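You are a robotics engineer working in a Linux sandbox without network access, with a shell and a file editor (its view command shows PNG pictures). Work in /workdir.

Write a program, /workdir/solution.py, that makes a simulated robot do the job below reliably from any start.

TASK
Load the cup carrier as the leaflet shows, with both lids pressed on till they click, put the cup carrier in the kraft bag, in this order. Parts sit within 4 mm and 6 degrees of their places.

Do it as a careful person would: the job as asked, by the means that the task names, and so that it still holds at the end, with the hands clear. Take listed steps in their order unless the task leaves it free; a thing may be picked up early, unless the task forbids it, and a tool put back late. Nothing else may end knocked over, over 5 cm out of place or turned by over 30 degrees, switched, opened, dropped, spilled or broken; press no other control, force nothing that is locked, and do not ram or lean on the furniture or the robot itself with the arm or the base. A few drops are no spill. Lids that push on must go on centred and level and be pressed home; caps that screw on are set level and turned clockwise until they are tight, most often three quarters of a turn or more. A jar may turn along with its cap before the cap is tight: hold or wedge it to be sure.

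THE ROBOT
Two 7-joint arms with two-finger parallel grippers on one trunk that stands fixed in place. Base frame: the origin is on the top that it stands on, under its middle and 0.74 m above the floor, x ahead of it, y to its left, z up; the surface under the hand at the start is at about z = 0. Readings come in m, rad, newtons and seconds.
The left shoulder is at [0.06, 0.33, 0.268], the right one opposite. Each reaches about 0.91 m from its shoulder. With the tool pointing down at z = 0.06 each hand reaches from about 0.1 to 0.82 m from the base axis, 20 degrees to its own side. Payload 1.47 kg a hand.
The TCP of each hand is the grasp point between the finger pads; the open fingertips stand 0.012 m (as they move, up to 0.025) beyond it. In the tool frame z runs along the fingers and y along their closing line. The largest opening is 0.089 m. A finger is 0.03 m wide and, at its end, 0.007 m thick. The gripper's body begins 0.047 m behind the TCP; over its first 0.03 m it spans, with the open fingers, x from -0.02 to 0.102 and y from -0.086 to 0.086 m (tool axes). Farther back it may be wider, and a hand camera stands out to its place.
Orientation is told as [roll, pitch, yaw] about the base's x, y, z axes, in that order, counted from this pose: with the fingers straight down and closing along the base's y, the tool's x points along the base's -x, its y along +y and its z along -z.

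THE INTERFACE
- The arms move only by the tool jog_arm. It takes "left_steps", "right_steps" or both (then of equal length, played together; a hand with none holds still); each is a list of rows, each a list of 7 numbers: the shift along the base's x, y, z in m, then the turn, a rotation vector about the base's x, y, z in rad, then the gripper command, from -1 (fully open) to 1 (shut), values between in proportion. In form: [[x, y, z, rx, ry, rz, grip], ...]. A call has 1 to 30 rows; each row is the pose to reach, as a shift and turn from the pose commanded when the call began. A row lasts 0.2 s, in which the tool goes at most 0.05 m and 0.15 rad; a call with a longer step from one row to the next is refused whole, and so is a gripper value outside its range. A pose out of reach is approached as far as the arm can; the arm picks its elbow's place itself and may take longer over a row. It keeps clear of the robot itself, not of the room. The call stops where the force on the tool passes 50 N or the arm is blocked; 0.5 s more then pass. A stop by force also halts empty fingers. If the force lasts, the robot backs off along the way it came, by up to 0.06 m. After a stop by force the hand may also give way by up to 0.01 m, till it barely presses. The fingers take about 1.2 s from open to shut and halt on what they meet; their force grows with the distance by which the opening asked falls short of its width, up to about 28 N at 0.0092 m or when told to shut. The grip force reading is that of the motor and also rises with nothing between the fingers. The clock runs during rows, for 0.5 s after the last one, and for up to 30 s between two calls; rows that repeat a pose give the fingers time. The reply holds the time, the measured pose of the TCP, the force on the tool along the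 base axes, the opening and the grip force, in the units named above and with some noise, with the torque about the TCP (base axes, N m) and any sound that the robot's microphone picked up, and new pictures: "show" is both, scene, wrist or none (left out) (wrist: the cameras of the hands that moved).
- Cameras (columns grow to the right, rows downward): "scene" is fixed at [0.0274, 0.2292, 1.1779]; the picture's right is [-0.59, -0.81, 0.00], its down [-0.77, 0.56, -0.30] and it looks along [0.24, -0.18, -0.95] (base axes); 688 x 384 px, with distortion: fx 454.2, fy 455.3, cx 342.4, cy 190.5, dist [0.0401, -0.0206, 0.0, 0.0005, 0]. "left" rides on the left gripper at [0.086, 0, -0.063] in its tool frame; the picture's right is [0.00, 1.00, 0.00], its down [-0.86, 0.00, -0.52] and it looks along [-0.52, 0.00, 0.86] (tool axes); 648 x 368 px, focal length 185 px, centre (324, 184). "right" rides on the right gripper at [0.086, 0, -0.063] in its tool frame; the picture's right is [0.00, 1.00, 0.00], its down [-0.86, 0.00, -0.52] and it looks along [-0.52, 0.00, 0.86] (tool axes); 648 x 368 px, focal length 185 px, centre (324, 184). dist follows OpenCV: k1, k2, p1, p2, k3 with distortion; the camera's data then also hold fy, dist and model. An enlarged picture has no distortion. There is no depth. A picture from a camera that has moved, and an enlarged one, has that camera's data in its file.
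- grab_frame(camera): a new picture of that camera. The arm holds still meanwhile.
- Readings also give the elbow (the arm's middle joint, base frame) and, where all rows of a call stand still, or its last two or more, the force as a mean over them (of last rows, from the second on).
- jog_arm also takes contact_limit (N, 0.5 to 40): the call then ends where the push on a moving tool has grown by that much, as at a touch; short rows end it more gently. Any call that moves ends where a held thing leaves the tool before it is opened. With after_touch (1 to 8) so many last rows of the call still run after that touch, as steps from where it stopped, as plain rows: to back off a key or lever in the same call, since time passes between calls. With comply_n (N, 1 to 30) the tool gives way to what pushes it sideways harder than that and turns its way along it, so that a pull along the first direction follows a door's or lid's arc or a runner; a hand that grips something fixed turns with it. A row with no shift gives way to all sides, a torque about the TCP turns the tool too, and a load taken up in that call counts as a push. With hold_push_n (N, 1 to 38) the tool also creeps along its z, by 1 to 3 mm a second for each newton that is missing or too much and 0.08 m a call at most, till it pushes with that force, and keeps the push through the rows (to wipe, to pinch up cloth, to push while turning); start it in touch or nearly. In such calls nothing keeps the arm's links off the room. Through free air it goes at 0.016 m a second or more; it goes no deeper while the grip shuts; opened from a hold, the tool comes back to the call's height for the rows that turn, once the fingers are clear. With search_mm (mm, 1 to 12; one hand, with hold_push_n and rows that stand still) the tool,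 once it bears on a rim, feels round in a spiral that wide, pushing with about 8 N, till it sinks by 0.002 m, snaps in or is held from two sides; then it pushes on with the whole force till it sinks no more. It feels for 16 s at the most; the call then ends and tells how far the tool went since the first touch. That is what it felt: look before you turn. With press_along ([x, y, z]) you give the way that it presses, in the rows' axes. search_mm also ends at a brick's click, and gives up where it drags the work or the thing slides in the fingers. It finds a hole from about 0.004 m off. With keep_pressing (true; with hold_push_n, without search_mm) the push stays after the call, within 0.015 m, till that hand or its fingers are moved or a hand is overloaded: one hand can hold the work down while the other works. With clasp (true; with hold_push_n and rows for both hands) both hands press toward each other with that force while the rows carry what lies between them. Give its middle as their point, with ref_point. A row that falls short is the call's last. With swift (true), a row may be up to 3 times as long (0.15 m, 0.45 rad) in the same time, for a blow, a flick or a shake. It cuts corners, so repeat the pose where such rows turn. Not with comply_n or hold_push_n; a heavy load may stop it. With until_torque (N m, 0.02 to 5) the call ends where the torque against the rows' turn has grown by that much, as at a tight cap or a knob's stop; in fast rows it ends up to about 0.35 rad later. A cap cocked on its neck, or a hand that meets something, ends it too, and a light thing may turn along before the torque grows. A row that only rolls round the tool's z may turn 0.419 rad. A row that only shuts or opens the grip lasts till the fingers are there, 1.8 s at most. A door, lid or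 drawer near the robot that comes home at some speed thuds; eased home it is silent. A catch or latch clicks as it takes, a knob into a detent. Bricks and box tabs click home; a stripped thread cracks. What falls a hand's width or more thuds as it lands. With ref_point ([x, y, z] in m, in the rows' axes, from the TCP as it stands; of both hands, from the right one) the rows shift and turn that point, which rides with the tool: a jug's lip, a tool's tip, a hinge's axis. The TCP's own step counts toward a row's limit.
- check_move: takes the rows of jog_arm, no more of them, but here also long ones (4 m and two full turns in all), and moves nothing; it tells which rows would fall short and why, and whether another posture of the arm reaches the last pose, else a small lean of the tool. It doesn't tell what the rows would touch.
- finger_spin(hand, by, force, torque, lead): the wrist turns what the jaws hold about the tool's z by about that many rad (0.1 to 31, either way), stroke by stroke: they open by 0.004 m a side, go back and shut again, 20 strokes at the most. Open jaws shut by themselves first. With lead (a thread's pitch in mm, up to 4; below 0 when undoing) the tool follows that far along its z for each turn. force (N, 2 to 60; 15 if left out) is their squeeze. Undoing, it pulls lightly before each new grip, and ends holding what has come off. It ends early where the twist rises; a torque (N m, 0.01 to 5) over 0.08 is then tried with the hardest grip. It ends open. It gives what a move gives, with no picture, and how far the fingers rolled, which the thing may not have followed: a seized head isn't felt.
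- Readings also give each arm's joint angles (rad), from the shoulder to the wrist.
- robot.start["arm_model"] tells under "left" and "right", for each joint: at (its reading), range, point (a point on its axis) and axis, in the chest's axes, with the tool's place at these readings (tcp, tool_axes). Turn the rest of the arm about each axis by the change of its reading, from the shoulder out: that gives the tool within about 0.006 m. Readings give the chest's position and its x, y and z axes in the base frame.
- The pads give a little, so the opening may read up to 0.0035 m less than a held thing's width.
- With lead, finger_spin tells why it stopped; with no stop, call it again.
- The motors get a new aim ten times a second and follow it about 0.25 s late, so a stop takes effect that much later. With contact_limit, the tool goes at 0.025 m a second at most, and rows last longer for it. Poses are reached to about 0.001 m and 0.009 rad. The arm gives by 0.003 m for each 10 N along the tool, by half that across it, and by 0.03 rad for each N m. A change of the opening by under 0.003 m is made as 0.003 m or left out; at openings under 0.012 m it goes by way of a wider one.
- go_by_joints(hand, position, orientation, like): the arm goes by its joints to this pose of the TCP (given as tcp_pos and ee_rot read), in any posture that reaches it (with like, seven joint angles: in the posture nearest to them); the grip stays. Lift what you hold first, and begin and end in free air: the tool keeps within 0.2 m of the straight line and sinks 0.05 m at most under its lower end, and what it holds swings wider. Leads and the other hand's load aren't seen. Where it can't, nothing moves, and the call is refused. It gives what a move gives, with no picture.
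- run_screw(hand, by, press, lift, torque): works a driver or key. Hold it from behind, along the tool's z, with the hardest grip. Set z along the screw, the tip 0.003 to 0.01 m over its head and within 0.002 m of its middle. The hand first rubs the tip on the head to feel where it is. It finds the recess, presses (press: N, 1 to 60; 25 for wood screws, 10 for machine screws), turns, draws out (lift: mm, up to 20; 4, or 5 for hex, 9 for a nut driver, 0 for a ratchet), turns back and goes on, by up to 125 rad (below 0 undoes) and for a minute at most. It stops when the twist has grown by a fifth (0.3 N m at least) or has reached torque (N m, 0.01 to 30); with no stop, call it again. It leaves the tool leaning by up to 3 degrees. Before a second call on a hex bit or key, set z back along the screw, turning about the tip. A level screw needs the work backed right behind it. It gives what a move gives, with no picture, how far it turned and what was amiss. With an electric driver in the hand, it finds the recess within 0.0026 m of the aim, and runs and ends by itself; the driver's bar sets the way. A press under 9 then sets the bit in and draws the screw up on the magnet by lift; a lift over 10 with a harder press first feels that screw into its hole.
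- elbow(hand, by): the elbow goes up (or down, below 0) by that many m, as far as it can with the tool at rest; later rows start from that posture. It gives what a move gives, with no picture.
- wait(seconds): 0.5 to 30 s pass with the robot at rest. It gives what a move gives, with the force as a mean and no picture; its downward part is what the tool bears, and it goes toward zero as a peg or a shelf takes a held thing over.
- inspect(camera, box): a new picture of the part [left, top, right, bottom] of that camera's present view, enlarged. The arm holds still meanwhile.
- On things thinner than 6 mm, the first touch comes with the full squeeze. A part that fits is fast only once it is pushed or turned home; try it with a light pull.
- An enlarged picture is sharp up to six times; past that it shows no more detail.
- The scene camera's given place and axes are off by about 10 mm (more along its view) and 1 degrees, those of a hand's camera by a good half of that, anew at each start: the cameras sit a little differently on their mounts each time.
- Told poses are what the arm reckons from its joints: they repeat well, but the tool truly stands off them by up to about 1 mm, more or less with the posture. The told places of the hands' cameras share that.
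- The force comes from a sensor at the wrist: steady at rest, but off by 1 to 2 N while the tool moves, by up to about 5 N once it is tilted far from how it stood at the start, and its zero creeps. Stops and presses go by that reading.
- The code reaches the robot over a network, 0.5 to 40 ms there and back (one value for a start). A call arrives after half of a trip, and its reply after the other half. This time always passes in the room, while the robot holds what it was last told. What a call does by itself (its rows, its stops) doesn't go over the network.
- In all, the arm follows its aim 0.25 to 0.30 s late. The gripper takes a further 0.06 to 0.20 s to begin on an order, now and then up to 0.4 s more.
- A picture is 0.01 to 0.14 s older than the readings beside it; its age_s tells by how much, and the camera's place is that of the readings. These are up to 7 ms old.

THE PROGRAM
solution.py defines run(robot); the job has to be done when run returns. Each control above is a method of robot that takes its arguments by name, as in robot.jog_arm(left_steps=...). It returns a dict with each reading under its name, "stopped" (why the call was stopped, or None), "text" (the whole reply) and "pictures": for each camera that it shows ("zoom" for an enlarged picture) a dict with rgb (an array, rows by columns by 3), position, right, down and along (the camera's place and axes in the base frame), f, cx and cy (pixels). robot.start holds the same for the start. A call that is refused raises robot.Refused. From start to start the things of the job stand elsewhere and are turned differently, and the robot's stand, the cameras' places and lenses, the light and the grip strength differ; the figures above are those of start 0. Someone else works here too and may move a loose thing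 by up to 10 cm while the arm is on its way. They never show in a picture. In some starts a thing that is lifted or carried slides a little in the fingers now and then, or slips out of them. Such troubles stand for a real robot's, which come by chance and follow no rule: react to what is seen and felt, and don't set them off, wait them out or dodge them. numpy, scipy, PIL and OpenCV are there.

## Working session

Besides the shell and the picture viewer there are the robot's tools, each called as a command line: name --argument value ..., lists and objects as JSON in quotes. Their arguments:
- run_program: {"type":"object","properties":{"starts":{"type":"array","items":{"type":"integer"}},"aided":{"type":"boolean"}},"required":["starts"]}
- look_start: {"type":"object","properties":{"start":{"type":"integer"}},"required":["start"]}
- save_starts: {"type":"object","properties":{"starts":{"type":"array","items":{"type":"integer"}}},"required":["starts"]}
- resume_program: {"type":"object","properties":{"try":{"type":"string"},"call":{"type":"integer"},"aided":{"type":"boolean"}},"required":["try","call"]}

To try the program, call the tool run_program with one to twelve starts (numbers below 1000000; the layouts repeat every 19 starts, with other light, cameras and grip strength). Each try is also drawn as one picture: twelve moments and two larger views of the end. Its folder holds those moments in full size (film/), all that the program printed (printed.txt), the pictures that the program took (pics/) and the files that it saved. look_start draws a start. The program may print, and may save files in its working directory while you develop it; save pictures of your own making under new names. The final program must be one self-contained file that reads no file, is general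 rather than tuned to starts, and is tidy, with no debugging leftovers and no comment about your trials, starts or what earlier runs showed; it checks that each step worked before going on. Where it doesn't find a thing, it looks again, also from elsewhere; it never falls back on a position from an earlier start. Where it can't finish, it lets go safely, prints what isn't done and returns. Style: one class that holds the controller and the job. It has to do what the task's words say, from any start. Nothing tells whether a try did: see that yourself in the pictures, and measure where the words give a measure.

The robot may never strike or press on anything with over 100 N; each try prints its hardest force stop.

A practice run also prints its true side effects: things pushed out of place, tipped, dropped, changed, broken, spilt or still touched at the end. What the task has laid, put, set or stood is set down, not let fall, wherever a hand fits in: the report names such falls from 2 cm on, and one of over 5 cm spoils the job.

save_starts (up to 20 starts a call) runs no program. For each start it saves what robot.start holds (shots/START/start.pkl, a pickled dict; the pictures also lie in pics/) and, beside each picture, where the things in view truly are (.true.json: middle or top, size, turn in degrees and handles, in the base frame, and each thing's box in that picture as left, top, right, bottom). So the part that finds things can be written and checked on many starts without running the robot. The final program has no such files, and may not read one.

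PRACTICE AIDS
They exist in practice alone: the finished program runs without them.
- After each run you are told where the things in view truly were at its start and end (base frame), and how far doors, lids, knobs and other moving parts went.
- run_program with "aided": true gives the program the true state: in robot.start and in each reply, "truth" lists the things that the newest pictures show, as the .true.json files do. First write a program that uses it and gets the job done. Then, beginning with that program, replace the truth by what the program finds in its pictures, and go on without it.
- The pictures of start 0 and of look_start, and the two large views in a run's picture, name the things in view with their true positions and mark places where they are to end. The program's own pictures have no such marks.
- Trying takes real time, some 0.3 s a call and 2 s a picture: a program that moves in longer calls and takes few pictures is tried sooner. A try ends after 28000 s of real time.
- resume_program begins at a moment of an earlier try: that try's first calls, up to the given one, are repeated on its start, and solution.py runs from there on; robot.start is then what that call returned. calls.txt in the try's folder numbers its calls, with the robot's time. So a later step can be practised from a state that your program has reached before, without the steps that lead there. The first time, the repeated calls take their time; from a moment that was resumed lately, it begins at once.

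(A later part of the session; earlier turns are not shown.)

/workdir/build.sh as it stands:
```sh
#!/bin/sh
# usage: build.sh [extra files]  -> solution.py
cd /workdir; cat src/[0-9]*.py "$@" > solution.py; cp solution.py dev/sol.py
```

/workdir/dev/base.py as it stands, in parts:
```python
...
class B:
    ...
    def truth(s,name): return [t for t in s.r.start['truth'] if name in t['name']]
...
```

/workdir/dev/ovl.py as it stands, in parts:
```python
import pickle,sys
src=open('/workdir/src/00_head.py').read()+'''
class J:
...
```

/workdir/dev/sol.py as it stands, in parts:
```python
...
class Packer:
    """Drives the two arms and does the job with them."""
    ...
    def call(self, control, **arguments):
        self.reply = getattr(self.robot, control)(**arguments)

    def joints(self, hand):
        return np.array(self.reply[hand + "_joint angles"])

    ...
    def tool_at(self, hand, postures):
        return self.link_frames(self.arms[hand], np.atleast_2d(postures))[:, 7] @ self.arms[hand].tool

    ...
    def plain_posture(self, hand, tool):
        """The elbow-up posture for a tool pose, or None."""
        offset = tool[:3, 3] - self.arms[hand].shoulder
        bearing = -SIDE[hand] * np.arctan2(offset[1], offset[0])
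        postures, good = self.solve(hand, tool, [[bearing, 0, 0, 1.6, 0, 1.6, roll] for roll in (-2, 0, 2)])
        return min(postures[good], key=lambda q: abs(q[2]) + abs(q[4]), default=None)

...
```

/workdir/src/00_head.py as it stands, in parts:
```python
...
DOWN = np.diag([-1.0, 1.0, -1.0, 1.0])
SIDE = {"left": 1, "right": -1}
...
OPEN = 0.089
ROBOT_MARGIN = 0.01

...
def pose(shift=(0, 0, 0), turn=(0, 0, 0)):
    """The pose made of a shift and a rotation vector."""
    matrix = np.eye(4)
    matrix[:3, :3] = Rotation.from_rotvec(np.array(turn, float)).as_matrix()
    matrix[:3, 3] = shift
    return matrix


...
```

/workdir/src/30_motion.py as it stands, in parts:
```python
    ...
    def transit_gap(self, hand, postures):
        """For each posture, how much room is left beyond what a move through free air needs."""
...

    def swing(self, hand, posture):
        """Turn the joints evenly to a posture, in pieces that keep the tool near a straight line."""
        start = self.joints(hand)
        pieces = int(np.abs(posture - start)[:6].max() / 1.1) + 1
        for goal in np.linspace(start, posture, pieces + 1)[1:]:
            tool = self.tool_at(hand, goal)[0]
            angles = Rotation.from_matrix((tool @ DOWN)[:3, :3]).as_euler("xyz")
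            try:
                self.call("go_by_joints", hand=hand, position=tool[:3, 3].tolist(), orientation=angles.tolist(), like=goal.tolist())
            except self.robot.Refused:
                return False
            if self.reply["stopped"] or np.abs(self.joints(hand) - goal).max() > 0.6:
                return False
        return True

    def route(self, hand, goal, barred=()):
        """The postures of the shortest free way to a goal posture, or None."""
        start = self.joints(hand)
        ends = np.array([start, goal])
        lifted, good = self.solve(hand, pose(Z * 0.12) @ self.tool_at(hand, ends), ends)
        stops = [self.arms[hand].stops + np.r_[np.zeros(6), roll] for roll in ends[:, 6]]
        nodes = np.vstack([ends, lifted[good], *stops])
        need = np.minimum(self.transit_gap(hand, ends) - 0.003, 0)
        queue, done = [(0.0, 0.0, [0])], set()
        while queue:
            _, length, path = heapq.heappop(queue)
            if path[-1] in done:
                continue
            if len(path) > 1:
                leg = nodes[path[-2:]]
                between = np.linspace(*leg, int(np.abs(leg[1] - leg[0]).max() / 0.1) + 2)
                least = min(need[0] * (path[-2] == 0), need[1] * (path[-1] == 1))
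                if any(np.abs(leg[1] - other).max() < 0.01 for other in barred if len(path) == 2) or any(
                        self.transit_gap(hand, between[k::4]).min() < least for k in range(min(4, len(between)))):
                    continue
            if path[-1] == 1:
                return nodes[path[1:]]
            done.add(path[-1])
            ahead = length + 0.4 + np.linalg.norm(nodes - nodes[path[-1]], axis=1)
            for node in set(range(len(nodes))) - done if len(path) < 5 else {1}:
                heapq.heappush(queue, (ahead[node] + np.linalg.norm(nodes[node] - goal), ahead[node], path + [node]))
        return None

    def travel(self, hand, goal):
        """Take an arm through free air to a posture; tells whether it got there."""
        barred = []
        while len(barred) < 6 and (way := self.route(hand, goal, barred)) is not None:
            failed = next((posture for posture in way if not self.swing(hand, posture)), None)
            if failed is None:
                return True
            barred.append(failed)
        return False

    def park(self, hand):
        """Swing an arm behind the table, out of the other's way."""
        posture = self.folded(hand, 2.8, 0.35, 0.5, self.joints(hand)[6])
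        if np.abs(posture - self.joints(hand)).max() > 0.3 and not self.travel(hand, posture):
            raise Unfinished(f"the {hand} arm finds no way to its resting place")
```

run_program --starts '[3]' --aided true

```text
start 3: the program ran to its end; ended at 561 s after 316 calls; force stops 0; side effects: none; picture: runs/009_start3/film.png
truly, at the start (base frame, m): cup carrier middle [0.237, 0.211, 0.089], turned 16.0 degrees; black tea cup middle [0.408, 0.359, 0.058], turned -55.0 degrees; syrup vial middle [0.078, 0.554, 0.035], turned 159.0 degrees; green tea cup middle [0.302, 0.668, 0.058], turned -52.0 degrees; syrup vial middle [0.129, 0.588, 0.035], turned 80.0 degrees; paper-wrapped straw middle [0.356, 0.529, 0.08], turned -59.0 degrees; paper-wrapped straw middle [0.314, 0.503, 0.08], turned -59.0 degrees; napkin bundle middle [0.249, 0.464, 0.05], turned -149.0 degrees; sip lid middle [0.177, 0.356, 0.01], turned -164.0 degrees; sip lid middle [0.077, 0.682, 0.01], turned 15.0 degrees; kraft bag middle [0.259, -0.11, 0.075]
truly, at the end (base frame, m): cup carrier middle [0.237, 0.211, 0.089], turned 16.0 degrees; black tea cup middle [0.408, 0.359, 0.058], turned -55.0 degrees; syrup vial middle [0.078, 0.554, 0.035], turned 159.0 degrees; green tea cup middle [0.302, 0.668, 0.058], turned -52.0 degrees; syrup vial middle [0.129, 0.588, 0.035], turned 80.0 degrees; paper-wrapped straw middle [0.356, 0.529, 0.08], turned -59.0 degrees; paper-wrapped straw middle [0.314, 0.503, 0.08], turned -59.0 degrees; napkin bundle middle [0.249, 0.464, 0.05], turned -149.0 degrees; sip lid middle [0.177, 0.356, 0.01], turned -164.0 degrees; sip lid middle [0.077, 0.682, 0.01], turned 15.0 degrees; kraft bag middle [0.258, -0.11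, 0.075]
truly, parts that move: light switch rocker turns from -7 (shut) to 7 (open) degrees: 7 at the start, 7 to 7 on the way, 7 at the end
545] []
--- 0.16 0.16 feasible 171 best 0.06 chosen 0.033 [-2.005 -1.37   0.403  3.044  0.397  1.46  -0.19 ] [-2.131 -1.161  0.229  2.475  0.216  1.812 -0.21 ]
  at [-2.042 -1.143  0.197  2.477  0.183  1.798 -0.141] cpu 0.2 sim 10.8 [0.089]
  down True 0.16 [-1.941 -1.34   0.349  3.047  0.342  1.433 -0.133] gap [0.038] [] dict_keys(['stopped', 'text', 'every row is in reach', 'truth', 'pictures'])
  up True [-2.046 -1.154  0.194  2.482  0.185  1.794 -0.147] []
--- 0.16 0.11 feasible 42 best 0.056 chosen 0.028 [-0.8   -0.404 -0.467  2.771  2.879 -0.752  1.845] [-0.79  -0.625 -0.313  2.243  2.96  -1.501  1.852]
  at [-0.801 -0.625 -0.304  2.244  2.964 -1.499  1.852] cpu 0.0 sim 6.4 [0.063]
  down True 0.11 [-0.801 -0.4   -0.468  2.77   2.882 -0.754  1.836] gap [0.028] [] dict_keys(['stopped', 'text', 'every row is in reach', 'truth', 'pictures'])
  up True [-0.801 -0.627 -0.302  2.243  2.964 -1.497  1.852] []
--- 0.14 0.04 feasible 18 best 0.029 chosen 0.02 [-0.388 -0.374 -0.903  2.942  2.527 -0.52  -0.18 ] [-0.481 -0.819 -0.428  2.312  2.834 -1.6   -0.266]
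  at [-0.471 -0.822 -0.431  2.311  2.833 -1.602 -0.258] cpu 0.0 sim 3.6 [0.056]
  down True 0.04 [-0.616 -0.271 -0.761  2.906  2.73  -0.469 -0.459] gap [0.023] [] dict_keys(['stopped', 'text', 'every row is in reach', 'truth', 'pictures'])
  up True [-0.742 -0.744 -0.353  2.299  2.906 -1.552 -0.475] []
--- 0.11 0.04 feasible 7 best 0.008 chosen 0.008 [-0.553 -0.356 -0.523  3.009  2.751 -0.476  2.945] [-0.563 -0.815 -0.258  2.354  2.955 -1.585  2.899]
  at [-0.623 -0.801 -0.237  2.353  2.969 -1.578  2.85 ] cpu 0.0 sim 5.0 [0.044]
  down False 0.236 [-0.97  -0.777 -0.148  2.653  3.028 -1.264  2.599] gap [0.015] ["right hand out of reach, approached as far as the arm can: row 3 (row 3: the arm would meet the robot's body; short by 0.008 m and 0.0 rad)"] row 3, 4, 5, 6, 7, 8 (row 3: the arm would meet the robot's body; short by 0.008 m and 0.0 rad; no clear posture reaches the last pose from here)
  up True [-0.967 -0.757 -0.131  2.346  3.054 -1.548  2.581] []
--- 0.18 0.16 feasible 162 best 0.079 chosen 0.008 [-2.545 -0.667  0.779  2.675 -2.615 -1.044  2.62 ] [-2.568 -0.733  0.568  2.222 -2.773 -1.568  2.664]
  at [-2.541 -0.726  0.555  2.225 -2.777 -1.56   2.683] cpu 0.0 sim 11.5 [0.059]
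  down True 0.16 [-2.52  -0.644  0.78   2.663 -2.639 -1.035  2.663] gap [0.01] [] dict_keys(['stopped', 'text', 'every row is in reach', 'truth', 'pictures'])
  up True [-2.517 -0.719  0.546  2.225 -2.782 -1.555  2.698] []
```

```bash
cd /workdir && grep -v -E "^  up True" runs/009_start3/printed.txt | sed -e "s/dict_keys.*//; s/right hand out of reach, approached as far as the arm can://" | cut -c1-230 | awk '/^---/{h=$0} /^  at/{a=$0} /down False|no travel|up False/{print h; print a; print} /down True/{split(h,x," "); printf "ok r=%s z=%s chosen %s ", x[2],x[3],x[9]; match($0,/gap \[[^]]*\]/); print substr($0,RSTART,RLENGTH)} /^none|parked/{print}'
```

```text
parked [-2.702 -0.269 -0.072  1.517 -0.019  1.89   1.658] 5.2 0.04739991999999993
--- 0.2 0.11 feasible 162 best 0.081 chosen 0.022 [-2.639 -0.36   0.87   2.654 -2.743 -0.766 -1.549] [-2.596 -0.596  0.571  2.157 -2.833 -1.506 -1.58 ]

no travel [ 0.822 -0.099  0.077  1.492  0.007  1.751 -2.241]
--- 0.11 0.16 feasible 80 best 0.013 chosen 0.013 [-0.731 -1.909 -0.542  3.07  -0.557  1.97   0.016] [-0.523 -1.419 -0.258  2.486 -0.289  2.052  0.088]
  at [-0.536 -1.415 -0.26   2.487 -0.284  2.049  0.079] cpu 0.0 sim 8.7 [0.045]
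  down False 0.257 [-1.616 -1.452  0.021  2.808  0.017  1.782 -0.826] gap [0.014] [" row 3 (row 3: the arm would meet the robot's body; short by 0.025 m and 0.0 rad)"] row 3, 4, 5 (row 3: the arm would meet the robot's body; short
ok r=0.2 z=0.04 chosen 0.001 gap [0.062]
--- 0.11 0.04 feasible 18 best 0.004 chosen 0.004 [-0.8   -0.327 -0.431  2.998  2.835 -0.461 -0.328] [-0.804 -0.79  -0.217  2.35   2.988 -1.57  -0.351]
  at [-0.761 -0.801 -0.225  2.354  2.976 -1.574 -0.314] cpu 0.0 sim 7.3 [0.044]
  down False 0.256 [-1.077 -0.78  -0.145  2.599  3.035 -1.323 -0.548] gap [0.019] [" row 3 (row 3: the arm would meet the robot's body; short by 0.028 m and 0.0 rad)"] row 3, 4, 5, 6, 7, 8 (row 3: the arm would meet the robot's bo
--- 0.11 0.04 feasible 9 best -0.005 chosen -0.005 [-0.582 -0.407 -0.627  3.027  2.64  -0.505 -1.321] [-0.598 -0.851 -0.301  2.361  2.917 -1.607 -1.408]
  at [-0.548 -0.866 -0.311  2.365  2.904 -1.614 -1.363] cpu 0.0 sim 2.1 [0.039]
  down False 0.319 [-0.55  -0.883 -0.321  2.435  2.894 -1.564 -1.356] gap [0.026] [" row 1 (row 1: the arm would meet the robot's body; short by 0.016 m and 0.0 rad)"] row 1, 2, 3, 4, 5, 6, 7, 8 (row 1: the arm would meet the robo
--- 0.16 0.08 feasible 27 best 0.058 chosen 0.016 [-2.395 -0.358  0.673  2.813 -2.77  -0.646  2.451] [-2.378 -0.675  0.401  2.252 -2.895 -1.527  2.436]
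  at [-0.548 -0.866 -0.311  2.365  2.904 -1.614 -1.363] cpu 0.0 sim 2.1 [0.039]
no travel [-0.538 -0.869 -0.312  2.365  2.902 -1.616 -1.356]
--- 0.14 0.11 feasible 19 best 0.029 chosen 0.011 [-0.672 -0.473 -0.371  2.834  2.902 -0.767 -0.238] [-0.656 -0.678 -0.243  2.287  2.99  -1.519 -0.247]
  at [-0.621 -0.679 -0.257  2.286  2.981 -1.524 -0.222] cpu 0.0 sim 7.2 [0.066]
  down False 0.225 [-0.62  -0.688 -0.309  2.616  2.93  -1.197 -0.192] gap [0.019] [" row 4 (row 4: the arm would meet the robot's body; short by 0.038 m and 0.0 rad)"] row 4, 5, 6 (row 4: the arm would meet the robot's body; short
ok r=0.14 z=0.11 chosen 0.035 gap [0.034]
--- 0.18 0.04 feasible 15 best 0.061 chosen 0.011 [-0.126 -0.103 -1.05   2.751  2.935 -0.451  0.214] [-0.296 -0.643 -0.493  2.207  2.854 -1.519  0.513]
  at [-0.302 -0.639 -0.494  2.204  2.857 -1.52   0.506] cpu 0.0 sim 3.5 [0.064]
  down False 0.198 [ 0.168 -0.915 -0.801  2.634  2.51  -1.304  0.995] gap [0.015] [" row 4 (row 4: the arm would meet the robot's body; short by 0.009 m and 0.0 rad)"] row 4, 5, 6, 7, 8 (row 4: the arm would meet the robot's body;
--- 0.11 0.04 feasible 23 best 0.01 chosen 0.01 [-0.947 -0.347 -0.498  3.005  2.775 -0.471  3.004] [-0.964 -0.806 -0.245  2.353  2.966 -1.579  2.958]
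  at [-1.005 -0.801 -0.232  2.354  2.978 -1.573  2.927] cpu 0.0 sim 4.3 [0.047]
  down False 0.233 [-1.171 -0.803 -0.222  2.665  2.978 -1.269  2.815] gap [0.019] [" row 3 (row 3: the arm would meet the robot's body; short by 0.006 m and 0.0 rad)"] row 3, 4, 5, 6, 7, 8 (row 3: the arm would meet the robot's bo
ok r=0.18 z=0.16 chosen 0.0 gap [0.019]
--- 0.125 0.16 feasible 135 best 0.027 chosen 0.014 [-0.429 -1.975 -0.66   3.02  -0.697  2.07   1.224] [-0.207 -1.463 -0.32   2.457 -0.373  2.111  1.296]
  at [-2.347 -0.658  0.513  2.21  -2.834 -1.529  0.986] cpu 0.0 sim 11.6 [0.048]
no travel [-2.248 -0.634  0.471  2.208 -2.864 -1.51   1.054]
ok r=0.2 z=0.16 chosen 0.023 gap [0.039]
ok r=0.16 z=0.11 chosen 0.032 gap [0.031]
ok r=0.2 z=0.04 chosen 0.031 gap [0.029]
ok r=0.125 z=0.04 chosen 0.022 gap [0.022]
--- 0.125 0.04 feasible 23 best 0.012 chosen 0.0 [-0.551 -0.312 -0.631  2.96   2.731 -0.471  1.818] [-0.582 -0.783 -0.312  2.328  2.923 -1.572  1.799]
  at [-0.607 -0.775 -0.302  2.328  2.929 -1.569  1.78 ] cpu 0.0 sim 5.5 [0.047]
  down False 0.264 [-0.372 -0.892 -0.426  2.573  2.813 -1.422  2.005] gap [0.02] [" row 3 (row 3: the arm would meet the robot's body; short by 0.037 m and 0.0 rad)"] row 3, 4, 5, 6, 7, 8 (row 3: the arm would meet the robot's bod
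--- 0.16 0.08 feasible 29 best 0.054 chosen 0.014 [-2.357 -0.372  0.704  2.816 -2.744 -0.653  2.064] [-2.337 -0.686  0.415  2.253 -2.883 -1.533  2.056]
  at [-0.607 -0.775 -0.302  2.328  2.929 -1.569  1.78 ] cpu 0.0 sim 5.5 [0.047]
no travel [-0.367 -0.841 -0.367  2.339  2.866 -1.609  1.979]
--- 0.125 0.11 feasible 27 best 0.024 chosen 0.011 [-0.861 -0.564 -0.407  2.887  2.843 -0.803  1.509] [-0.84  -0.746 -0.257  2.321  2.968 -1.55   1.483]
  at [-0.841 -0.747 -0.258  2.321  2.969 -1.55   1.48 ] cpu 0.0 sim 6.3 [0.051]
  down False 0.261 [-0.857 -0.771 -0.29   2.559  2.937 -1.337  1.489] gap [0.026] [" row 3 (row 3: the arm would meet the robot's body; short by 0.036 m and 0.0 rad)"] row 3, 4, 5, 6 (row 3: the arm would meet the robot's body; sh
ok r=0.125 z=0.11 chosen 0.025 gap [0.026]
ok r=0.14 z=0.04 chosen 0.037 gap [0.036]
ok r=0.18 z=0.16 chosen 0.003 gap [0.024]
ok r=0.18 z=0.08 chosen 0.023 gap [0.023]
--- 0.14 0.11 feasible 23 best 0.036 chosen 0.015 [-0.751 -0.526 -0.51   2.846  2.791 -0.796  1.765] [-0.733 -0.721 -0.326  2.294  2.928 -1.542  1.74 ]
  at [-0.75  -0.716 -0.318  2.292  2.934 -1.541  1.728] cpu 0.0 sim 2.6 [0.057]
  down False 0.245 [-0.777 -0.731 -0.363  2.571  2.89  -1.278  1.735] gap [0.026] [" row 3 (row 3: the arm would meet the robot's body; short by 0.02 m and 0.0 rad)"] row 3, 4, 5, 6 (row 3: the arm would meet the robot's body; sho
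ok r=0.2 z=0.04 chosen 0.017 gap [0.042]
ok r=0.18 z=0.04 chosen 0.013 gap [0.038]
--- 0.125 0.04 feasible 20 best 0.02 chosen 0.006 [-0.552 -0.269 -0.491  2.945  2.85  -0.451 -1.624] [-0.564 -0.744 -0.252  2.321  2.972 -1.549 -1.607]
  at [-2.576 -0.63   0.475  2.204 -2.868 -1.511 -1.349] cpu 0.0 sim 1.9 [0.055]
no travel [-2.501 -0.609  0.438  2.204 -2.889 -1.499 -1.302]
ok r=0.18 z=0.04 chosen 0.026 gap [0.036]
--- 0.125 0.04 feasible 19 best 0.012 chosen 0.004 [-0.763 -0.287 -0.56   2.951  2.796 -0.459  1.639] [-0.783 -0.761 -0.282  2.324  2.948 -1.559  1.642]
  at [-0.796 -0.759 -0.276  2.325  2.95  -1.559  1.632] cpu 0.0 sim 11.6 [0.049]
  down False 0.266 [-0.815 -0.784 -0.305  2.548  2.922 -1.36   1.637] gap [0.024] [" row 3 (row 3: the arm would meet the robot's body; short by 0.039 m and 0.0 rad)"] row 3, 4, 5, 6, 7, 8 (row 3: the arm would meet the robot's bo
--- 0.11 0.11 feasible 11 best 0.013 chosen 0.007 [-0.908 -0.663 -0.425  2.941  2.797 -0.849 -1.969] [-0.88  -0.814 -0.256  2.354  2.956 -1.584 -2.012]
  at [-0.796 -0.833 -0.279  2.36   2.937 -1.595 -1.946] cpu 0.0 sim 5.2 [0.05]
  down False 0.23 [-0.826 -0.867 -0.342  2.688  2.875 -1.302 -1.932] gap [0.025] [" row 3 (row 3: the arm would meet the robot's body; short by 0.005 m and 0.0 rad)"] row 3, 4, 5, 6 (row 3: the arm would meet the robot's body; sho
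ok r=0.2 z=0.04 chosen 0.001 gap [0.049]
ok r=0.18 z=0.11 chosen 0.032 gap [0.032]
--- 0.2 0.11 feasible 155 best 0.089 chosen 0.006 [-2.462 -1.706  1.092  2.976  1.118  1.78   2.937] [-2.768 -1.348  0.505  2.368  0.552  2.024  2.866]
  at [-2.719 -1.321  0.503  2.374  0.539  1.998  2.902] cpu 0.2 sim 12.2 [0.071]
  down False 0.231 [-2.627 -1.529  0.677  2.702  0.712  1.871  2.908] gap [0.016] [" row 3 (row 3: the arm would meet the robot's body; short by 0.006 m and 0.0 rad)"] row 3, 4, 5, 6 (row 3: the arm would meet the robot's body; sh
ok r=0.2 z=0.04 chosen 0.031 gap [0.03]
ok r=0.2 z=0.11 chosen 0.034 gap [0.033]
--- 0.18 0.08 feasible 35 best 0.071 chosen 0.02 [-2.35  -0.237  0.621  2.732 -2.903 -0.616  1.838] [-2.339 -0.574  0.39   2.197 -2.933 -1.486  1.751]
  at [-0.518 -1.145 -0.429  2.405 -0.401  1.826 -2.421] cpu 0.0 sim 1.3 [0.116]
no travel [-0.515 -1.157 -0.428  2.412 -0.407  1.824 -2.419]
ok r=0.16 z=0.04 chosen 0.033 gap [0.034]
ok r=0.18 z=0.11 chosen 0.018 gap [0.03]
ok r=0.16 z=0.04 chosen 0.039 gap [0.04]
ok r=0.14 z=0.16 chosen 0.029 gap [0.03]
--- 0.11 0.16 feasible 84 best 0.013 chosen 0.013 [ 0.846  1.85  -2.649  3.084  0.501  1.901 -1.49 ] [ 0.65   1.387 -2.904  2.493  0.26   2.016 -1.558]
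  at [-0.182 -1.361 -0.332  2.464 -0.356  2.     1.134] cpu 0.0 sim 7.4 [0.085]
no travel [-0.173 -1.36  -0.33   2.461 -0.358  2.002  1.14 ]
ok r=0.2 z=0.08 chosen 0.014 gap [0.032]
ok r=0.2 z=0.08 chosen 0.009 gap [0.028]
ok r=0.125 z=0.16 chosen 0.003 gap [0.013]
--- 0.16 0.04 feasible 32 best 0.053 chosen -0.001 [-0.91  -0.123 -0.5    2.815  3.002 -0.438 -0.084] [-0.893 -0.614 -0.287  2.242  2.977 -1.495  0.078]
  at [-0.909 -0.616 -0.279  2.243  2.979 -1.492  0.073] cpu 0.0 sim 7.3 [0.068]
  down False 0.238 [-0.904 -0.613 -0.33   2.531  2.941 -1.206  0.094] gap [0.018] [" row 3 (row 3: the arm would meet the robot's body; short by 0.011 m and 0.0 rad)"] row 3, 4, 5, 6, 7, 8 (row 3: the arm would meet the robot's bo
--- 0.11 0.04 feasible 15 best -0.001 chosen -0.001 [-0.702 -0.359 -0.53   3.01   2.745 -0.478  1.593] [-0.712 -0.817 -0.261  2.355  2.952 -1.586  1.544]
  at [-0.726 -0.813 -0.253  2.354  2.955 -1.583  1.536] cpu 0.0 sim 2.8 [0.041]
  down False 0.319 [-0.735 -0.827 -0.258  2.423  2.948 -1.531  1.536] gap [0.028] [" row 1 (row 1: the arm would meet the robot's body; short by 0.016 m and 0.0 rad)"] row 1, 2, 3, 4, 5, 6, 7, 8 (row 1: the arm would meet the robo
ok r=0.2 z=0.04 chosen 0.0 gap [0.042]
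ok r=0.2 z=0.08 chosen 0.011 gap [0.032]
--- 0.11 0.04 feasible 8 best 0.003 chosen 0.003 [-0.566 -0.354 -0.516  3.008  2.758 -0.475 -3.004] [-0.521 -0.824 -0.271  2.356  2.944 -1.591 -3.004]
  at [-0.424 -0.846 -0.297  2.36   2.923 -1.604 -2.93 ] cpu 0.0 sim 8.5 [0.055]
  down False 0.228 [-0.215 -0.97  -0.435  2.71   2.779 -1.368 -2.691] gap [0.025] [" row 4 (row 4: the arm would meet the robot's body; short by 0.039 m and 0.0 rad)"] row 4, 5, 6, 7, 8 (row 4: the arm would meet the robot's body;
--- 0.11 0.11 feasible 11 best 0.01 chosen 0.01 [-0.947 -0.647 -0.396  2.937  2.824 -0.839 -1.916] [-0.921 -0.803 -0.24   2.352  2.969 -1.578 -1.954]
  at [-0.838 -0.819 -0.264  2.354  2.95  -1.587 -1.883] cpu 0.0 sim 2.1 [0.049]
  down False 0.233 [-0.632 -0.925 -0.396  2.69   2.822 -1.351 -1.67 ] gap [0.022] [" row 3 (row 3: the arm would meet the robot's body; short by 0.008 m and 0.0 rad)"] row 3, 4, 5, 6 (row 3: the arm would meet the robot's body; sh
ok r=0.16 z=0.08 chosen 0.028 gap [0.027]
--- 0.11 0.04 feasible 8 best 0.003 chosen 0.003 [-0.807 -0.332 -0.452  3.     2.818 -0.464  1.319] [-0.812 -0.795 -0.227  2.351  2.98  -1.573  1.292]
  at [-0.815 -0.796 -0.22   2.351  2.981 -1.573  1.293] cpu 0.0 sim 1.4 [0.045]
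  down False 0.312 [-0.784 -0.819 -0.246  2.443  2.962 -1.504  1.323] gap [0.03] [" row 1 (row 1: the arm would meet the robot's body; short by 0.009 m and 0.0 rad)"] row 1, 2, 3, 4, 5, 6, 7, 8 (row 1: the arm would meet the robot
ok r=0.18 z=0.04 chosen 0.023 gap [0.024]
--- 0.11 0.11 feasible 17 best 0.007 chosen 0.007 [-0.906 -0.622 -0.341  2.931  2.872 -0.823 -0.333] [-0.883 -0.786 -0.21   2.349  2.994 -1.568 -0.363]
  at [-0.902 -0.784 -0.201  2.351  2.998 -1.566 -0.379] cpu 0.0 sim 11.8 [0.044]
  down False 0.254 [-1.157 -0.782 -0.136  2.604  3.042 -1.314 -0.562] gap [0.019] [" row 3 (row 3: the arm would meet the robot's body; short by 0.029 m and 0.0 rad)"] row 3, 4, 5, 6 (row 3: the arm would meet the robot's body; sh
ok r=0.14 z=0.11 chosen 0.032 gap [0.032]
ok r=0.16 z=0.16 chosen 0.033 gap [0.038]
ok r=0.16 z=0.11 chosen 0.028 gap [0.028]
ok r=0.14 z=0.04 chosen 0.02 gap [0.023]
--- 0.11 0.04 feasible 7 best 0.008 chosen 0.008 [-0.553 -0.356 -0.523  3.009  2.751 -0.476  2.945] [-0.563 -0.815 -0.258  2.354  2.955 -1.585  2.899]
  at [-0.623 -0.801 -0.237  2.353  2.969 -1.578  2.85 ] cpu 0.0 sim 5.0 [0.044]
  down False 0.236 [-0.97  -0.777 -0.148  2.653  3.028 -1.264  2.599] gap [0.015] [" row 3 (row 3: the arm would meet the robot's body; short by 0.008 m and 0.0 rad)"] row 3, 4, 5, 6, 7, 8 (row 3: the arm would meet the robot's bo
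ok r=0.18 z=0.16 chosen 0.008 gap [0.01]
```

```bash
cd /workdir && python3 - <<'E'
s=open('src/30_motion.py').read()
a=s.index("    def swing("); b=s.index("    def route(")
s=s[:a]+'''    def swing(self, hand, posture):
        """Turn the joints evenly toward a posture, as far as the tool stays near a straight line."""
        for share in (1, 0.5, 0.3, 0.15):
            postures = self.joints(hand) + np.outer(np.linspace(0, share, 12), posture - self.joints(hand))
            tools = self.tool_at(hand, postures)
            points = tools[:, :3, 3]
            stray = cdist(points, np.linspace(points[0], points[-1], 12)).min(1).max()
            if stray < 0.15 and points[:, 2].min() > points[[0, -1], 2].min() - 0.035:
                break
        angles = Rotation.from_matrix((tools[-1] @ DOWN)[:3, :3]).as_euler("xyz")
        try:
            self.call("go_by_joints", hand=hand, position=points[-1].tolist(), orientation=angles.tolist(), like=postures[-1].tolist())
        except self.robot.Refused:
            return 0
        return share if not self.reply["stopped"] and np.abs(self.joints(hand) - postures[-1]).max() < 0.7 else 0

'''+s[b:]
a=s.index("        barred = []\n"); b=s.index("    def park(")
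s=s[:a]+'''        barred = []
        for _ in range(16):
            way = self.route(hand, goal, barred)
            if way is None:
                break
            share = self.swing(hand, way[0])
            if share == 1 and len(way) == 1:
                return True
            if share == 0:
                barred.append(way[0])
        return False

'''+s[b:]
open('src/30_motion.py','w').write(s)
s=open('src/00_head.py').read()
s=s.replace("ROBOT_MARGIN = 0.01","ROBOT_MARGIN = 0.02")
open('src/00_head.py','w').write(s)
E
cat > dev/s1.py <<'E'


def run(robot):
    import time, pickle
    np.set_printoptions(precision=3,suppress=True,linewidth=200)
    c=Packer(robot); log=[]; truth={}
    def note(r):
        for t in r['truth']: truth[(t['name'],tuple(np.round(t['centre'],2)))]=t
    note(robot.start)
    def sweep(h,spot,phase,tag):
        views=[]
        for k in range(5):
            tool=pose((*spot,0.34),Z*(phase+k*2*np.pi/5))@pose(turn=Y*0.25*(k%3-1))@DOWN
            q=c.plain_posture(h,tool)
            if q is not None and c.transit_gap(h,q[None])[0]>0: views.append(q)
        views.sort(key=lambda q:q[6],reverse=bool(c.joints(h)[6]>0))
        for q in views:
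            if not c.travel(h,q): print('no travel',q,c.joints(h)); continue
            c.call('wait',seconds=0.5)
            r=robot.grab_frame(camera=h); note(r)
            log.append(dict(hand=h,tag=tag,pic=r['pictures'][h],tool=c.tool(h),joints={k:c.joints(k) for k in SIDE}))
        print(h,spot,len(views),c.reply['time'])
    c.park('left')
    sweep('right',(0.3,-0.28),0,'a'); sweep('right',(0.26,-0.06),0.6,'a')
    c.park('right')
    sweep('left',(0.26,0.06),0.6,'a'); sweep('left',(0.3,0.28),0,'a')
    for t in truth.values():
        if t['name']=='leaflet': c.things.append(SimpleNamespace(kind='leaflet',frame=pose((*t['centre'][:2],0),Z*np.radians(t['yaw']))))
    if c.things:
        sweep('left',(0.25,0.52),0.3,'b'); sweep('left',(0.08,0.58),0.9,'b')
    c.park('left')
    pickle.dump(dict(log=log,truth=list(truth.values())),open('log.pkl','wb'))
E
./build.sh dev/s1.py
```

```text
(no output)
```

run_program --starts '[4,7]' --aided true

```text
start 4: the program ran to its end; ended at 90 s after 70 calls; force stops 0; side effects: none; picture: runs/010_start4/film.png
truly, at the start (base frame, m): cup carrier middle [0.37, -0.136, 0.089], turned 51.0 degrees; black tea cup middle [0.064, -0.073, 0.058], turned -42.0 degrees; syrup vial middle [0.12, 0.086, 0.035], turned 19.0 degrees; green tea cup middle [0.211, -0.102, 0.058], turned -24.0 degrees; syrup vial middle [0.24, 0.066, 0.035], turned -78.0 degrees; paper-wrapped straw middle [0.043, 0.172, 0.08], turned -60.0 degrees; paper-wrapped straw middle [0.0, 0.147, 0.08], turned -60.0 degrees; napkin bundle middle [-0.064, 0.109, 0.05], turned -150.0 degrees; sip lid middle [0.292, -0.006, 0.01], turned -129.0 degrees; sip lid middle [0.158, 0.19, 0.01], turned -42.0 degrees; kraft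 bag middle [0.473, -0.319, 0.075]; leaflet middle [0.415, 0.233, 0.133], turned -43.0 degrees
truly, at the end (base frame, m): cup carrier middle [0.37, -0.136, 0.089], turned 51.0 degrees; black tea cup middle [0.064, -0.073, 0.058], turned -42.0 degrees; syrup vial middle [0.12, 0.086, 0.035], turned 19.0 degrees; green tea cup middle [0.211, -0.102, 0.058], turned -24.0 degrees; syrup vial middle [0.24, 0.066, 0.035], turned -78.0 degrees; paper-wrapped straw middle [0.043, 0.172, 0.08], turned -60.0 degrees; paper-wrapped straw middle [0.0, 0.147, 0.08], turned -60.0 degrees; napkin bundle middle [-0.064, 0.109, 0.05], turned -150.0 degrees; sip lid middle [0.292, -0.006, 0.01], turned -129.0 degrees; sip lid middle [0.158, 0.19, 0.01], turned -42.0 degrees; kraft bag middle [0.473, -0.319, 0.075]
right (0.3, -0.28) 5 22.7
right (0.26, -0.06) 5 38.4
left (0.26, 0.06) 5 65.8
left (0.3, 0.28) 5 81.3
left (0.25, 0.52) 0 81.3
left (0.08, 0.58) 0 81.3

start 7: the program ran to its end; ended at 114 s after 96 calls; force stops 0; side effects: none; picture: runs/010_start7/film.png
truly, at the start (base frame, m): cup carrier middle [0.211, 0.048, 0.089], turned -129.0 degrees; black tea cup middle [0.367, 0.243, 0.058], turned 180.0 degrees; syrup vial middle [0.172, 0.553, 0.035], turned 86.0 degrees; green tea cup middle [0.335, 0.329, 0.058], turned 35.0 degrees; syrup vial middle [0.181, 0.488, 0.035], turned -119.0 degrees; paper-wrapped straw middle [0.384, 0.45, 0.08], turned -84.0 degrees; paper-wrapped straw middle [0.334, 0.445, 0.08], turned -84.0 degrees; napkin bundle middle [0.26, 0.437, 0.05], turned -174.0 degrees; sip lid middle [0.196, 0.258, 0.01], turned 57.0 degrees; sip lid middle [0.071, 0.512, 0.01], turned -144.0 degrees; kraft bag middle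 [0.259, -0.21, 0.075]
truly, at the end (base frame, m): cup carrier middle [0.211, 0.048, 0.089], turned -129.0 degrees; black tea cup middle [0.367, 0.243, 0.058], turned 180.0 degrees; syrup vial middle [0.172, 0.553, 0.035], turned 86.0 degrees; green tea cup middle [0.335, 0.329, 0.058], turned 35.0 degrees; syrup vial middle [0.181, 0.488, 0.035], turned -119.0 degrees; paper-wrapped straw middle [0.384, 0.45, 0.08], turned -84.0 degrees; paper-wrapped straw middle [0.334, 0.445, 0.08], turned -84.0 degrees; napkin bundle middle [0.26, 0.437, 0.05], turned -174.0 degrees; sip lid middle [0.196, 0.258, 0.01], turned 57.0 degrees; sip lid middle [0.071, 0.512, 0.01], turned -144.0 degrees; kraft bag middle [0.259, -0.21, 0.075]
right (0.3, -0.28) 5 20.0
right (0.26, -0.06) 5 35.4
left (0.26, 0.06) 5 63.0
left (0.3, 0.28) 5 79.8
left (0.25, 0.52) 5 95.6
left (0.08, 0.58) 5 111.1
```

run_program --starts '[0,1,2,3,5,6,8,9,10]' --aided true

```text
start 0: the program ran to its end; ended at 118 s after 97 calls; force stops 0; side effects: none; picture: runs/011_start0/film.png
truly, at the start (base frame, m): cup carrier middle [0.266, -0.155, 0.089], turned -19.0 degrees; black tea cup middle [0.265, 0.016, 0.058], turned -67.0 degrees; syrup vial middle [0.437, 0.349, 0.035], turned 159.0 degrees; green tea cup middle [0.176, 0.116, 0.058], turned 2.0 degrees; syrup vial middle [0.171, 0.26, 0.035], turned -115.0 degrees; paper-wrapped straw middle [0.409, 0.272, 0.08], turned -74.0 degrees; paper-wrapped straw middle [0.361, 0.258, 0.08], turned -74.0 degrees; napkin bundle middle [0.289, 0.238, 0.05], turned -164.0 degrees; sip lid middle [0.406, 0.027, 0.01], turned -129.0 degrees; sip lid middle [0.007, 0.131, 0.01], turned -161.0 degrees; kraft bag middle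 [0.259, -0.41, 0.075]
truly, at the end (base frame, m): cup carrier middle [0.266, -0.155, 0.089], turned -19.0 degrees; black tea cup middle [0.265, 0.016, 0.058], turned -67.0 degrees; syrup vial middle [0.437, 0.349, 0.035], turned 159.0 degrees; green tea cup middle [0.176, 0.116, 0.058], turned 2.0 degrees; syrup vial middle [0.171, 0.26, 0.035], turned -115.0 degrees; paper-wrapped straw middle [0.409, 0.272, 0.08], turned -74.0 degrees; paper-wrapped straw middle [0.361, 0.258, 0.08], turned -74.0 degrees; napkin bundle middle [0.289, 0.238, 0.05], turned -164.0 degrees; sip lid middle [0.406, 0.027, 0.01], turned -129.0 degrees; sip lid middle [0.007, 0.131, 0.01], turned -161.0 degrees; kraft bag middle [0.259, -0.41, 0.075]
right (0.3, -0.28) 5 23.8
right (0.26, -0.06) 5 39.3
left (0.26, 0.06) 5 68.1
left (0.3, 0.28) 5 83.5
left (0.25, 0.52) 5 99.3
left (0.08, 0.58) 5 114.6

start 1: the program ran to its end; ended at 118 s after 98 calls; force stops 0; side effects: none; picture: runs/011_start1/film.png
truly, at the start (base frame, m): cup carrier middle [0.315, -0.249, 0.089], turned -103.0 degrees; black tea cup middle [0.352, -0.047, 0.058], turned 69.0 degrees; syrup vial middle [0.094, 0.166, 0.035], turned -49.0 degrees; green tea cup middle [0.244, 0.286, 0.058], turned -59.0 degrees; syrup vial middle [0.365, 0.191, 0.035], turned -105.0 degrees; paper-wrapped straw middle [0.423, 0.115, 0.08], turned -84.0 degrees; paper-wrapped straw middle [0.373, 0.109, 0.08], turned -84.0 degrees; napkin bundle middle [0.298, 0.101, 0.05], turned -174.0 degrees; sip lid middle [0.075, -0.171, 0.01], turned 110.0 degrees; sip lid middle [0.24, -0.079, 0.01], turned 123.0 degrees; kraft bag middle [0.259, -0.51, 0.075]
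truly, at the end (base frame, m): cup carrier middle [0.315, -0.249, 0.089], turned -103.0 degrees; black tea cup middle [0.352, -0.047, 0.058], turned 69.0 degrees; syrup vial middle [0.094, 0.166, 0.035], turned -49.0 degrees; green tea cup middle [0.244, 0.286, 0.058], turned -59.0 degrees; syrup vial middle [0.365, 0.191, 0.035], turned -105.0 degrees; paper-wrapped straw middle [0.423, 0.115, 0.08], turned -84.0 degrees; paper-wrapped straw middle [0.373, 0.109, 0.08], turned -84.0 degrees; napkin bundle middle [0.298, 0.101, 0.05], turned -174.0 degrees; sip lid middle [0.075, -0.171, 0.01], turned 110.0 degrees; sip lid middle [0.24, -0.079, 0.01], turned 123.0 degrees; kraft bag middle [0.259, -0.51, 0.075]
right (0.3, -0.28) 5 24.0
right (0.26, -0.06) 5 41.2
left (0.26, 0.06) 5 68.6
left (0.3, 0.28) 5 84.2
left (0.25, 0.52) 5 100.2
left (0.08, 0.58) 5 115.8

start 2: the program ran to its end; ended at 112 s after 96 calls; force stops 0; side effects: none; picture: runs/011_start2/film.png
truly, at the start (base frame, m): cup carrier middle [0.355, 0.156, 0.089], turned 92.0 degrees; black tea cup middle [0.358, 0.468, 0.058], turned -86.0 degrees; syrup vial middle [0.149, 0.658, 0.035], turned 158.0 degrees; green tea cup middle [0.271, 0.47, 0.058], turned -2.0 degrees; syrup vial middle [0.083, 0.692, 0.035], turned 158.0 degrees; paper-wrapped straw middle [0.19, 0.447, 0.08], turned -117.0 degrees; paper-wrapped straw middle [0.145, 0.469, 0.08], turned -117.0 degrees; napkin bundle middle [0.078, 0.503, 0.05], turned 153.0 degrees; sip lid middle [0.236, 0.059, 0.01], turned -91.0 degrees; sip lid middle [0.146, 0.244, 0.01], turned 157.0 degrees; kraft bag middle [0.259, -0.11, 0.075]
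truly, at the end (base frame, m): cup carrier middle [0.355, 0.156, 0.089], turned 92.0 degrees; black tea cup middle [0.358, 0.468, 0.058], turned -86.0 degrees; syrup vial middle [0.149, 0.658, 0.035], turned 158.0 degrees; green tea cup middle [0.271, 0.47, 0.058], turned -2.0 degrees; syrup vial middle [0.083, 0.692, 0.035], turned 158.0 degrees; paper-wrapped straw middle [0.19, 0.447, 0.08], turned -117.0 degrees; paper-wrapped straw middle [0.145, 0.469, 0.08], turned -117.0 degrees; napkin bundle middle [0.078, 0.503, 0.05], turned 153.0 degrees; sip lid middle [0.236, 0.059, 0.01], turned -91.0 degrees; sip lid middle [0.146, 0.244, 0.01], turned 157.0 degrees; kraft bag middle [0.259, -0.11, 0.075]
right (0.3, -0.28) 5 19.5
right (0.26, -0.06) 5 35.1
left (0.26, 0.06) 5 62.2
left (0.3, 0.28) 5 77.9
left (0.25, 0.52) 5 93.9
left (0.08, 0.58) 5 109.8

start 3: the program ran to its end; ended at 114 s after 96 calls; force stops 0; side effects: none; picture: runs/011_start3/film.png
truly, at the start (base frame, m): cup carrier middle [0.237, 0.211, 0.089], turned 16.0 degrees; black tea cup middle [0.408, 0.359, 0.058], turned -55.0 degrees; syrup vial middle [0.078, 0.554, 0.035], turned 159.0 degrees; green tea cup middle [0.302, 0.668, 0.058], turned -52.0 degrees; syrup vial middle [0.129, 0.588, 0.035], turned 80.0 degrees; paper-wrapped straw middle [0.356, 0.529, 0.08], turned -59.0 degrees; paper-wrapped straw middle [0.314, 0.503, 0.08], turned -59.0 degrees; napkin bundle middle [0.249, 0.464, 0.05], turned -149.0 degrees; sip lid middle [0.177, 0.356, 0.01], turned -164.0 degrees; sip lid middle [0.077, 0.682, 0.01], turned 15.0 degrees; kraft bag middle [0.259, -0.11, 0.075]
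truly, at the end (base frame, m): cup carrier middle [0.237, 0.211, 0.089], turned 16.0 degrees; black tea cup middle [0.408, 0.359, 0.058], turned -55.0 degrees; syrup vial middle [0.078, 0.554, 0.035], turned 159.0 degrees; green tea cup middle [0.302, 0.668, 0.058], turned -52.0 degrees; syrup vial middle [0.129, 0.588, 0.035], turned 80.0 degrees; paper-wrapped straw middle [0.356, 0.529, 0.08], turned -59.0 degrees; paper-wrapped straw middle [0.314, 0.503, 0.08], turned -59.0 degrees; napkin bundle middle [0.249, 0.464, 0.05], turned -149.0 degrees; sip lid middle [0.177, 0.356, 0.01], turned -164.0 degrees; sip lid middle [0.077, 0.682, 0.01], turned 15.0 degrees; kraft bag middle [0.259, -0.11, 0.075]
right (0.3, -0.28) 5 19.5
right (0.26, -0.06) 5 36.7
left (0.26, 0.06) 5 64.0
left (0.3, 0.28) 5 79.7
left (0.25, 0.52) 5 95.8
left (0.08, 0.58) 5 111.5

start 5: the program ran to its end; ended at 117 s after 98 calls; force stops 0; side effects: none; picture: runs/011_start5/film.png
truly, at the start (base frame, m): cup carrier middle [0.347, -0.093, 0.089], turned -12.0 degrees; black tea cup middle [0.41, 0.303, 0.058], turned -78.0 degrees; syrup vial middle [0.353, 0.426, 0.035], turned 5.0 degrees; green tea cup middle [0.205, 0.323, 0.058], turned -161.0 degrees; syrup vial middle [0.111, 0.11, 0.035], turned -77.0 degrees; paper-wrapped straw middle [0.315, 0.193, 0.08], turned -94.0 degrees; paper-wrapped straw middle [0.265, 0.196, 0.08], turned -94.0 degrees; napkin bundle middle [0.19, 0.202, 0.05], turned 176.0 degrees; sip lid middle [0.2, 0.069, 0.01], turned 85.0 degrees; sip lid middle [0.335, 0.081, 0.01], turned -120.0 degrees; kraft bag middle [0.259, -0.41, 0.075]
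truly, at the end (base frame, m): cup carrier middle [0.347, -0.093, 0.089], turned -12.0 degrees; black tea cup middle [0.41, 0.303, 0.058], turned -78.0 degrees; syrup vial middle [0.353, 0.426, 0.035], turned 5.0 degrees; green tea cup middle [0.205, 0.323, 0.058], turned -161.0 degrees; syrup vial middle [0.111, 0.11, 0.035], turned -77.0 degrees; paper-wrapped straw middle [0.315, 0.193, 0.08], turned -94.0 degrees; paper-wrapped straw middle [0.265, 0.196, 0.08], turned -94.0 degrees; napkin bundle middle [0.19, 0.202, 0.05], turned 176.0 degrees; sip lid middle [0.2, 0.069, 0.01], turned 85.0 degrees; sip lid middle [0.335, 0.081, 0.01], turned -120.0 degrees; kraft bag middle [0.259, -0.41, 0.075]
right (0.3, -0.28) 5 23.9
right (0.26, -0.06) 5 40.9
left (0.26, 0.06) 5 67.9
left (0.3, 0.28) 5 83.3
left (0.25, 0.52) 5 99.1
left (0.08, 0.58) 5 114.5

start 6: the program ran to its end; ended at 117 s after 97 calls; force stops 0; side effects: none; picture: runs/011_start6/film.png
truly, at the start (base frame, m): cup carrier middle [0.322, -0.068, 0.089], turned 141.0 degrees; black tea cup middle [0.285, 0.233, 0.058], turned -123.0 degrees; syrup vial middle [0.179, 0.235, 0.035], turned 143.0 degrees; green tea cup middle [0.388, 0.15, 0.058], turned -106.0 degrees; syrup vial middle [0.328, 0.443, 0.035], turned -121.0 degrees; paper-wrapped straw middle [0.33, 0.335, 0.08], turned -90.0 degrees; paper-wrapped straw middle [0.28, 0.335, 0.08], turned -90.0 degrees; napkin bundle middle [0.205, 0.335, 0.05], turned 180.0 degrees; sip lid middle [0.032, 0.184, 0.01], turned -131.0 degrees; sip lid middle [0.401, 0.264, 0.01], turned -3.0 degrees; kraft bag middle [0.259, -0.31, 0.075]
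truly, at the end (base frame, m): cup carrier middle [0.322, -0.068, 0.089], turned 141.0 degrees; black tea cup middle [0.285, 0.233, 0.058], turned -123.0 degrees; syrup vial middle [0.179, 0.235, 0.035], turned 143.0 degrees; green tea cup middle [0.388, 0.15, 0.058], turned -106.0 degrees; syrup vial middle [0.328, 0.443, 0.035], turned -121.0 degrees; paper-wrapped straw middle [0.33, 0.335, 0.08], turned -90.0 degrees; paper-wrapped straw middle [0.28, 0.335, 0.08], turned -90.0 degrees; napkin bundle middle [0.205, 0.335, 0.05], turned 180.0 degrees; sip lid middle [0.032, 0.184, 0.01], turned -131.0 degrees; sip lid middle [0.401, 0.264, 0.01], turned -3.0 degrees; kraft bag middle [0.259, -0.31, 0.075]
right (0.3, -0.28) 5 23.3
right (0.26, -0.06) 5 40.2
left (0.26, 0.06) 5 67.3
left (0.3, 0.28) 5 82.6
left (0.25, 0.52) 5 98.4
left (0.08, 0.58) 5 113.7

start 8: the program ran to its end; ended at 120 s after 98 calls; force stops 0; side effects: none; picture: runs/011_start8/film.png
truly, at the start (base frame, m): cup carrier middle [0.325, -0.205, 0.089], turned -54.0 degrees; black tea cup middle [0.21, 0.291, 0.058], turned 32.0 degrees; syrup vial middle [0.416, 0.217, 0.035], turned 80.0 degrees; green tea cup middle [0.306, -0.016, 0.058], turned 8.0 degrees; syrup vial middle [0.415, 0.124, 0.035], turned 33.0 degrees; paper-wrapped straw middle [0.272, 0.17, 0.08], turned -102.0 degrees; paper-wrapped straw middle [0.223, 0.181, 0.08], turned -102.0 degrees; napkin bundle middle [0.15, 0.197, 0.05], turned 168.0 degrees; sip lid middle [0.164, -0.001, 0.01], turned 160.0 degrees; sip lid middle [0.29, 0.079, 0.01], turned -62.0 degrees; kraft bag middle [0.259, -0.46, 0.075]; leaflet middle [0.597, -0.086, 0.133], turned -87.0 degrees
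truly, at the end (base frame, m): cup carrier middle [0.325, -0.205, 0.089], turned -54.0 degrees; black tea cup middle [0.21, 0.291, 0.058], turned 32.0 degrees; syrup vial middle [0.416, 0.217, 0.035], turned 80.0 degrees; green tea cup middle [0.306, -0.016, 0.058], turned 8.0 degrees; syrup vial middle [0.415, 0.124, 0.035], turned 33.0 degrees; paper-wrapped straw middle [0.272, 0.17, 0.08], turned -102.0 degrees; paper-wrapped straw middle [0.223, 0.181, 0.08], turned -102.0 degrees; sip lid middle [0.29, 0.079, 0.01], turned -62.0 degrees; kraft bag middle [0.259, -0.46, 0.075]
right (0.3, -0.28) 5 25.1
right (0.26, -0.06) 5 42.3
left (0.26, 0.06) 5 70.4
left (0.3, 0.28) 5 85.9
left (0.25, 0.52) 5 101.9
left (0.08, 0.58) 5 117.5

start 9: the program ran to its end; ended at 114 s after 97 calls; force stops 0; side effects: none; picture: runs/011_start9/film.png
truly, at the start (base frame, m): cup carrier middle [0.32, -0.163, 0.089], turned -18.0 degrees; black tea cup middle [0.13, 0.096, 0.058], turned 106.0 degrees; syrup vial middle [0.466, 0.288, 0.035], turned -145.0 degrees; green tea cup middle [0.272, 0.108, 0.058], turned 107.0 degrees; syrup vial middle [0.485, 0.233, 0.035], turned -135.0 degrees; paper-wrapped straw middle [0.317, 0.228, 0.08], turned -90.0 degrees; paper-wrapped straw middle [0.267, 0.228, 0.08], turned -90.0 degrees; napkin bundle middle [0.192, 0.228, 0.05], turned -180.0 degrees; sip lid middle [0.352, 0.336, 0.01], turned -130.0 degrees; sip lid middle [0.027, 0.226, 0.01], turned 107.0 degrees; kraft bag middle [0.259, -0.41, 0.075]
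truly, at the end (base frame, m): cup carrier middle [0.32, -0.163, 0.089], turned -18.0 degrees; black tea cup middle [0.13, 0.096, 0.058], turned 106.0 degrees; syrup vial middle [0.466, 0.288, 0.035], turned -145.0 degrees; green tea cup middle [0.272, 0.108, 0.058], turned 107.0 degrees; syrup vial middle [0.485, 0.233, 0.035], turned -135.0 degrees; paper-wrapped straw middle [0.317, 0.228, 0.08], turned -90.0 degrees; paper-wrapped straw middle [0.267, 0.228, 0.08], turned -90.0 degrees; napkin bundle middle [0.192, 0.228, 0.05], turned -180.0 degrees; sip lid middle [0.352, 0.336, 0.01], turned -130.0 degrees; sip lid middle [0.027, 0.226, 0.01], turned 107.0 degrees; kraft bag middle [0.259, -0.41, 0.075]
right (0.3, -0.28) 5 22.9
right (0.26, -0.06) 5 38.1
left (0.26, 0.06) 5 65.0
left (0.3, 0.28) 5 80.2
left (0.25, 0.52) 5 95.8
left (0.08, 0.58) 5 111.2

start 10: the program ran to its end; ended at 115 s after 97 calls; force stops 0; side effects: none; picture: runs/011_start10/film.png
truly, at the start (base frame, m): cup carrier middle [0.189, -0.148, 0.089], turned 74.0 degrees; black tea cup middle [0.345, -0.001, 0.058], turned 6.0 degrees; syrup vial middle [0.166, 0.313, 0.035], turned 154.0 degrees; green tea cup middle [0.413, 0.236, 0.058], turned 28.0 degrees; syrup vial middle [0.106, 0.05, 0.035], turned 164.0 degrees; paper-wrapped straw middle [0.293, 0.249, 0.08], turned -85.0 degrees; paper-wrapped straw middle [0.243, 0.245, 0.08], turned -85.0 degrees; napkin bundle middle [0.168, 0.238, 0.05], turned -175.0 degrees; sip lid middle [0.326, 0.11, 0.01], turned 15.0 degrees; sip lid middle [0.396, 0.383, 0.01], turned -28.0 degrees; kraft bag middle [0.259, -0.41, 0.075]
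truly, at the end (base frame, m): cup carrier middle [0.189, -0.148, 0.089], turned 74.0 degrees; black tea cup middle [0.345, -0.001, 0.058], turned 6.0 degrees; syrup vial middle [0.166, 0.313, 0.035], turned 154.0 degrees; green tea cup middle [0.413, 0.236, 0.058], turned 28.0 degrees; syrup vial middle [0.106, 0.05, 0.035], turned 164.0 degrees; paper-wrapped straw middle [0.293, 0.249, 0.08], turned -85.0 degrees; paper-wrapped straw middle [0.243, 0.245, 0.08], turned -85.0 degrees; napkin bundle middle [0.168, 0.238, 0.05], turned -175.0 degrees; sip lid middle [0.326, 0.11, 0.01], turned 15.0 degrees; sip lid middle [0.396, 0.383, 0.01], turned -28.0 degrees; kraft bag middle [0.259, -0.41, 0.075]
right (0.3, -0.28) 5 22.7
right (0.26, -0.06) 5 39.5
left (0.26, 0.06) 5 66.2
left (0.3, 0.28) 5 81.3
left (0.25, 0.52) 5 96.9
left (0.08, 0.58) 5 112.1
```

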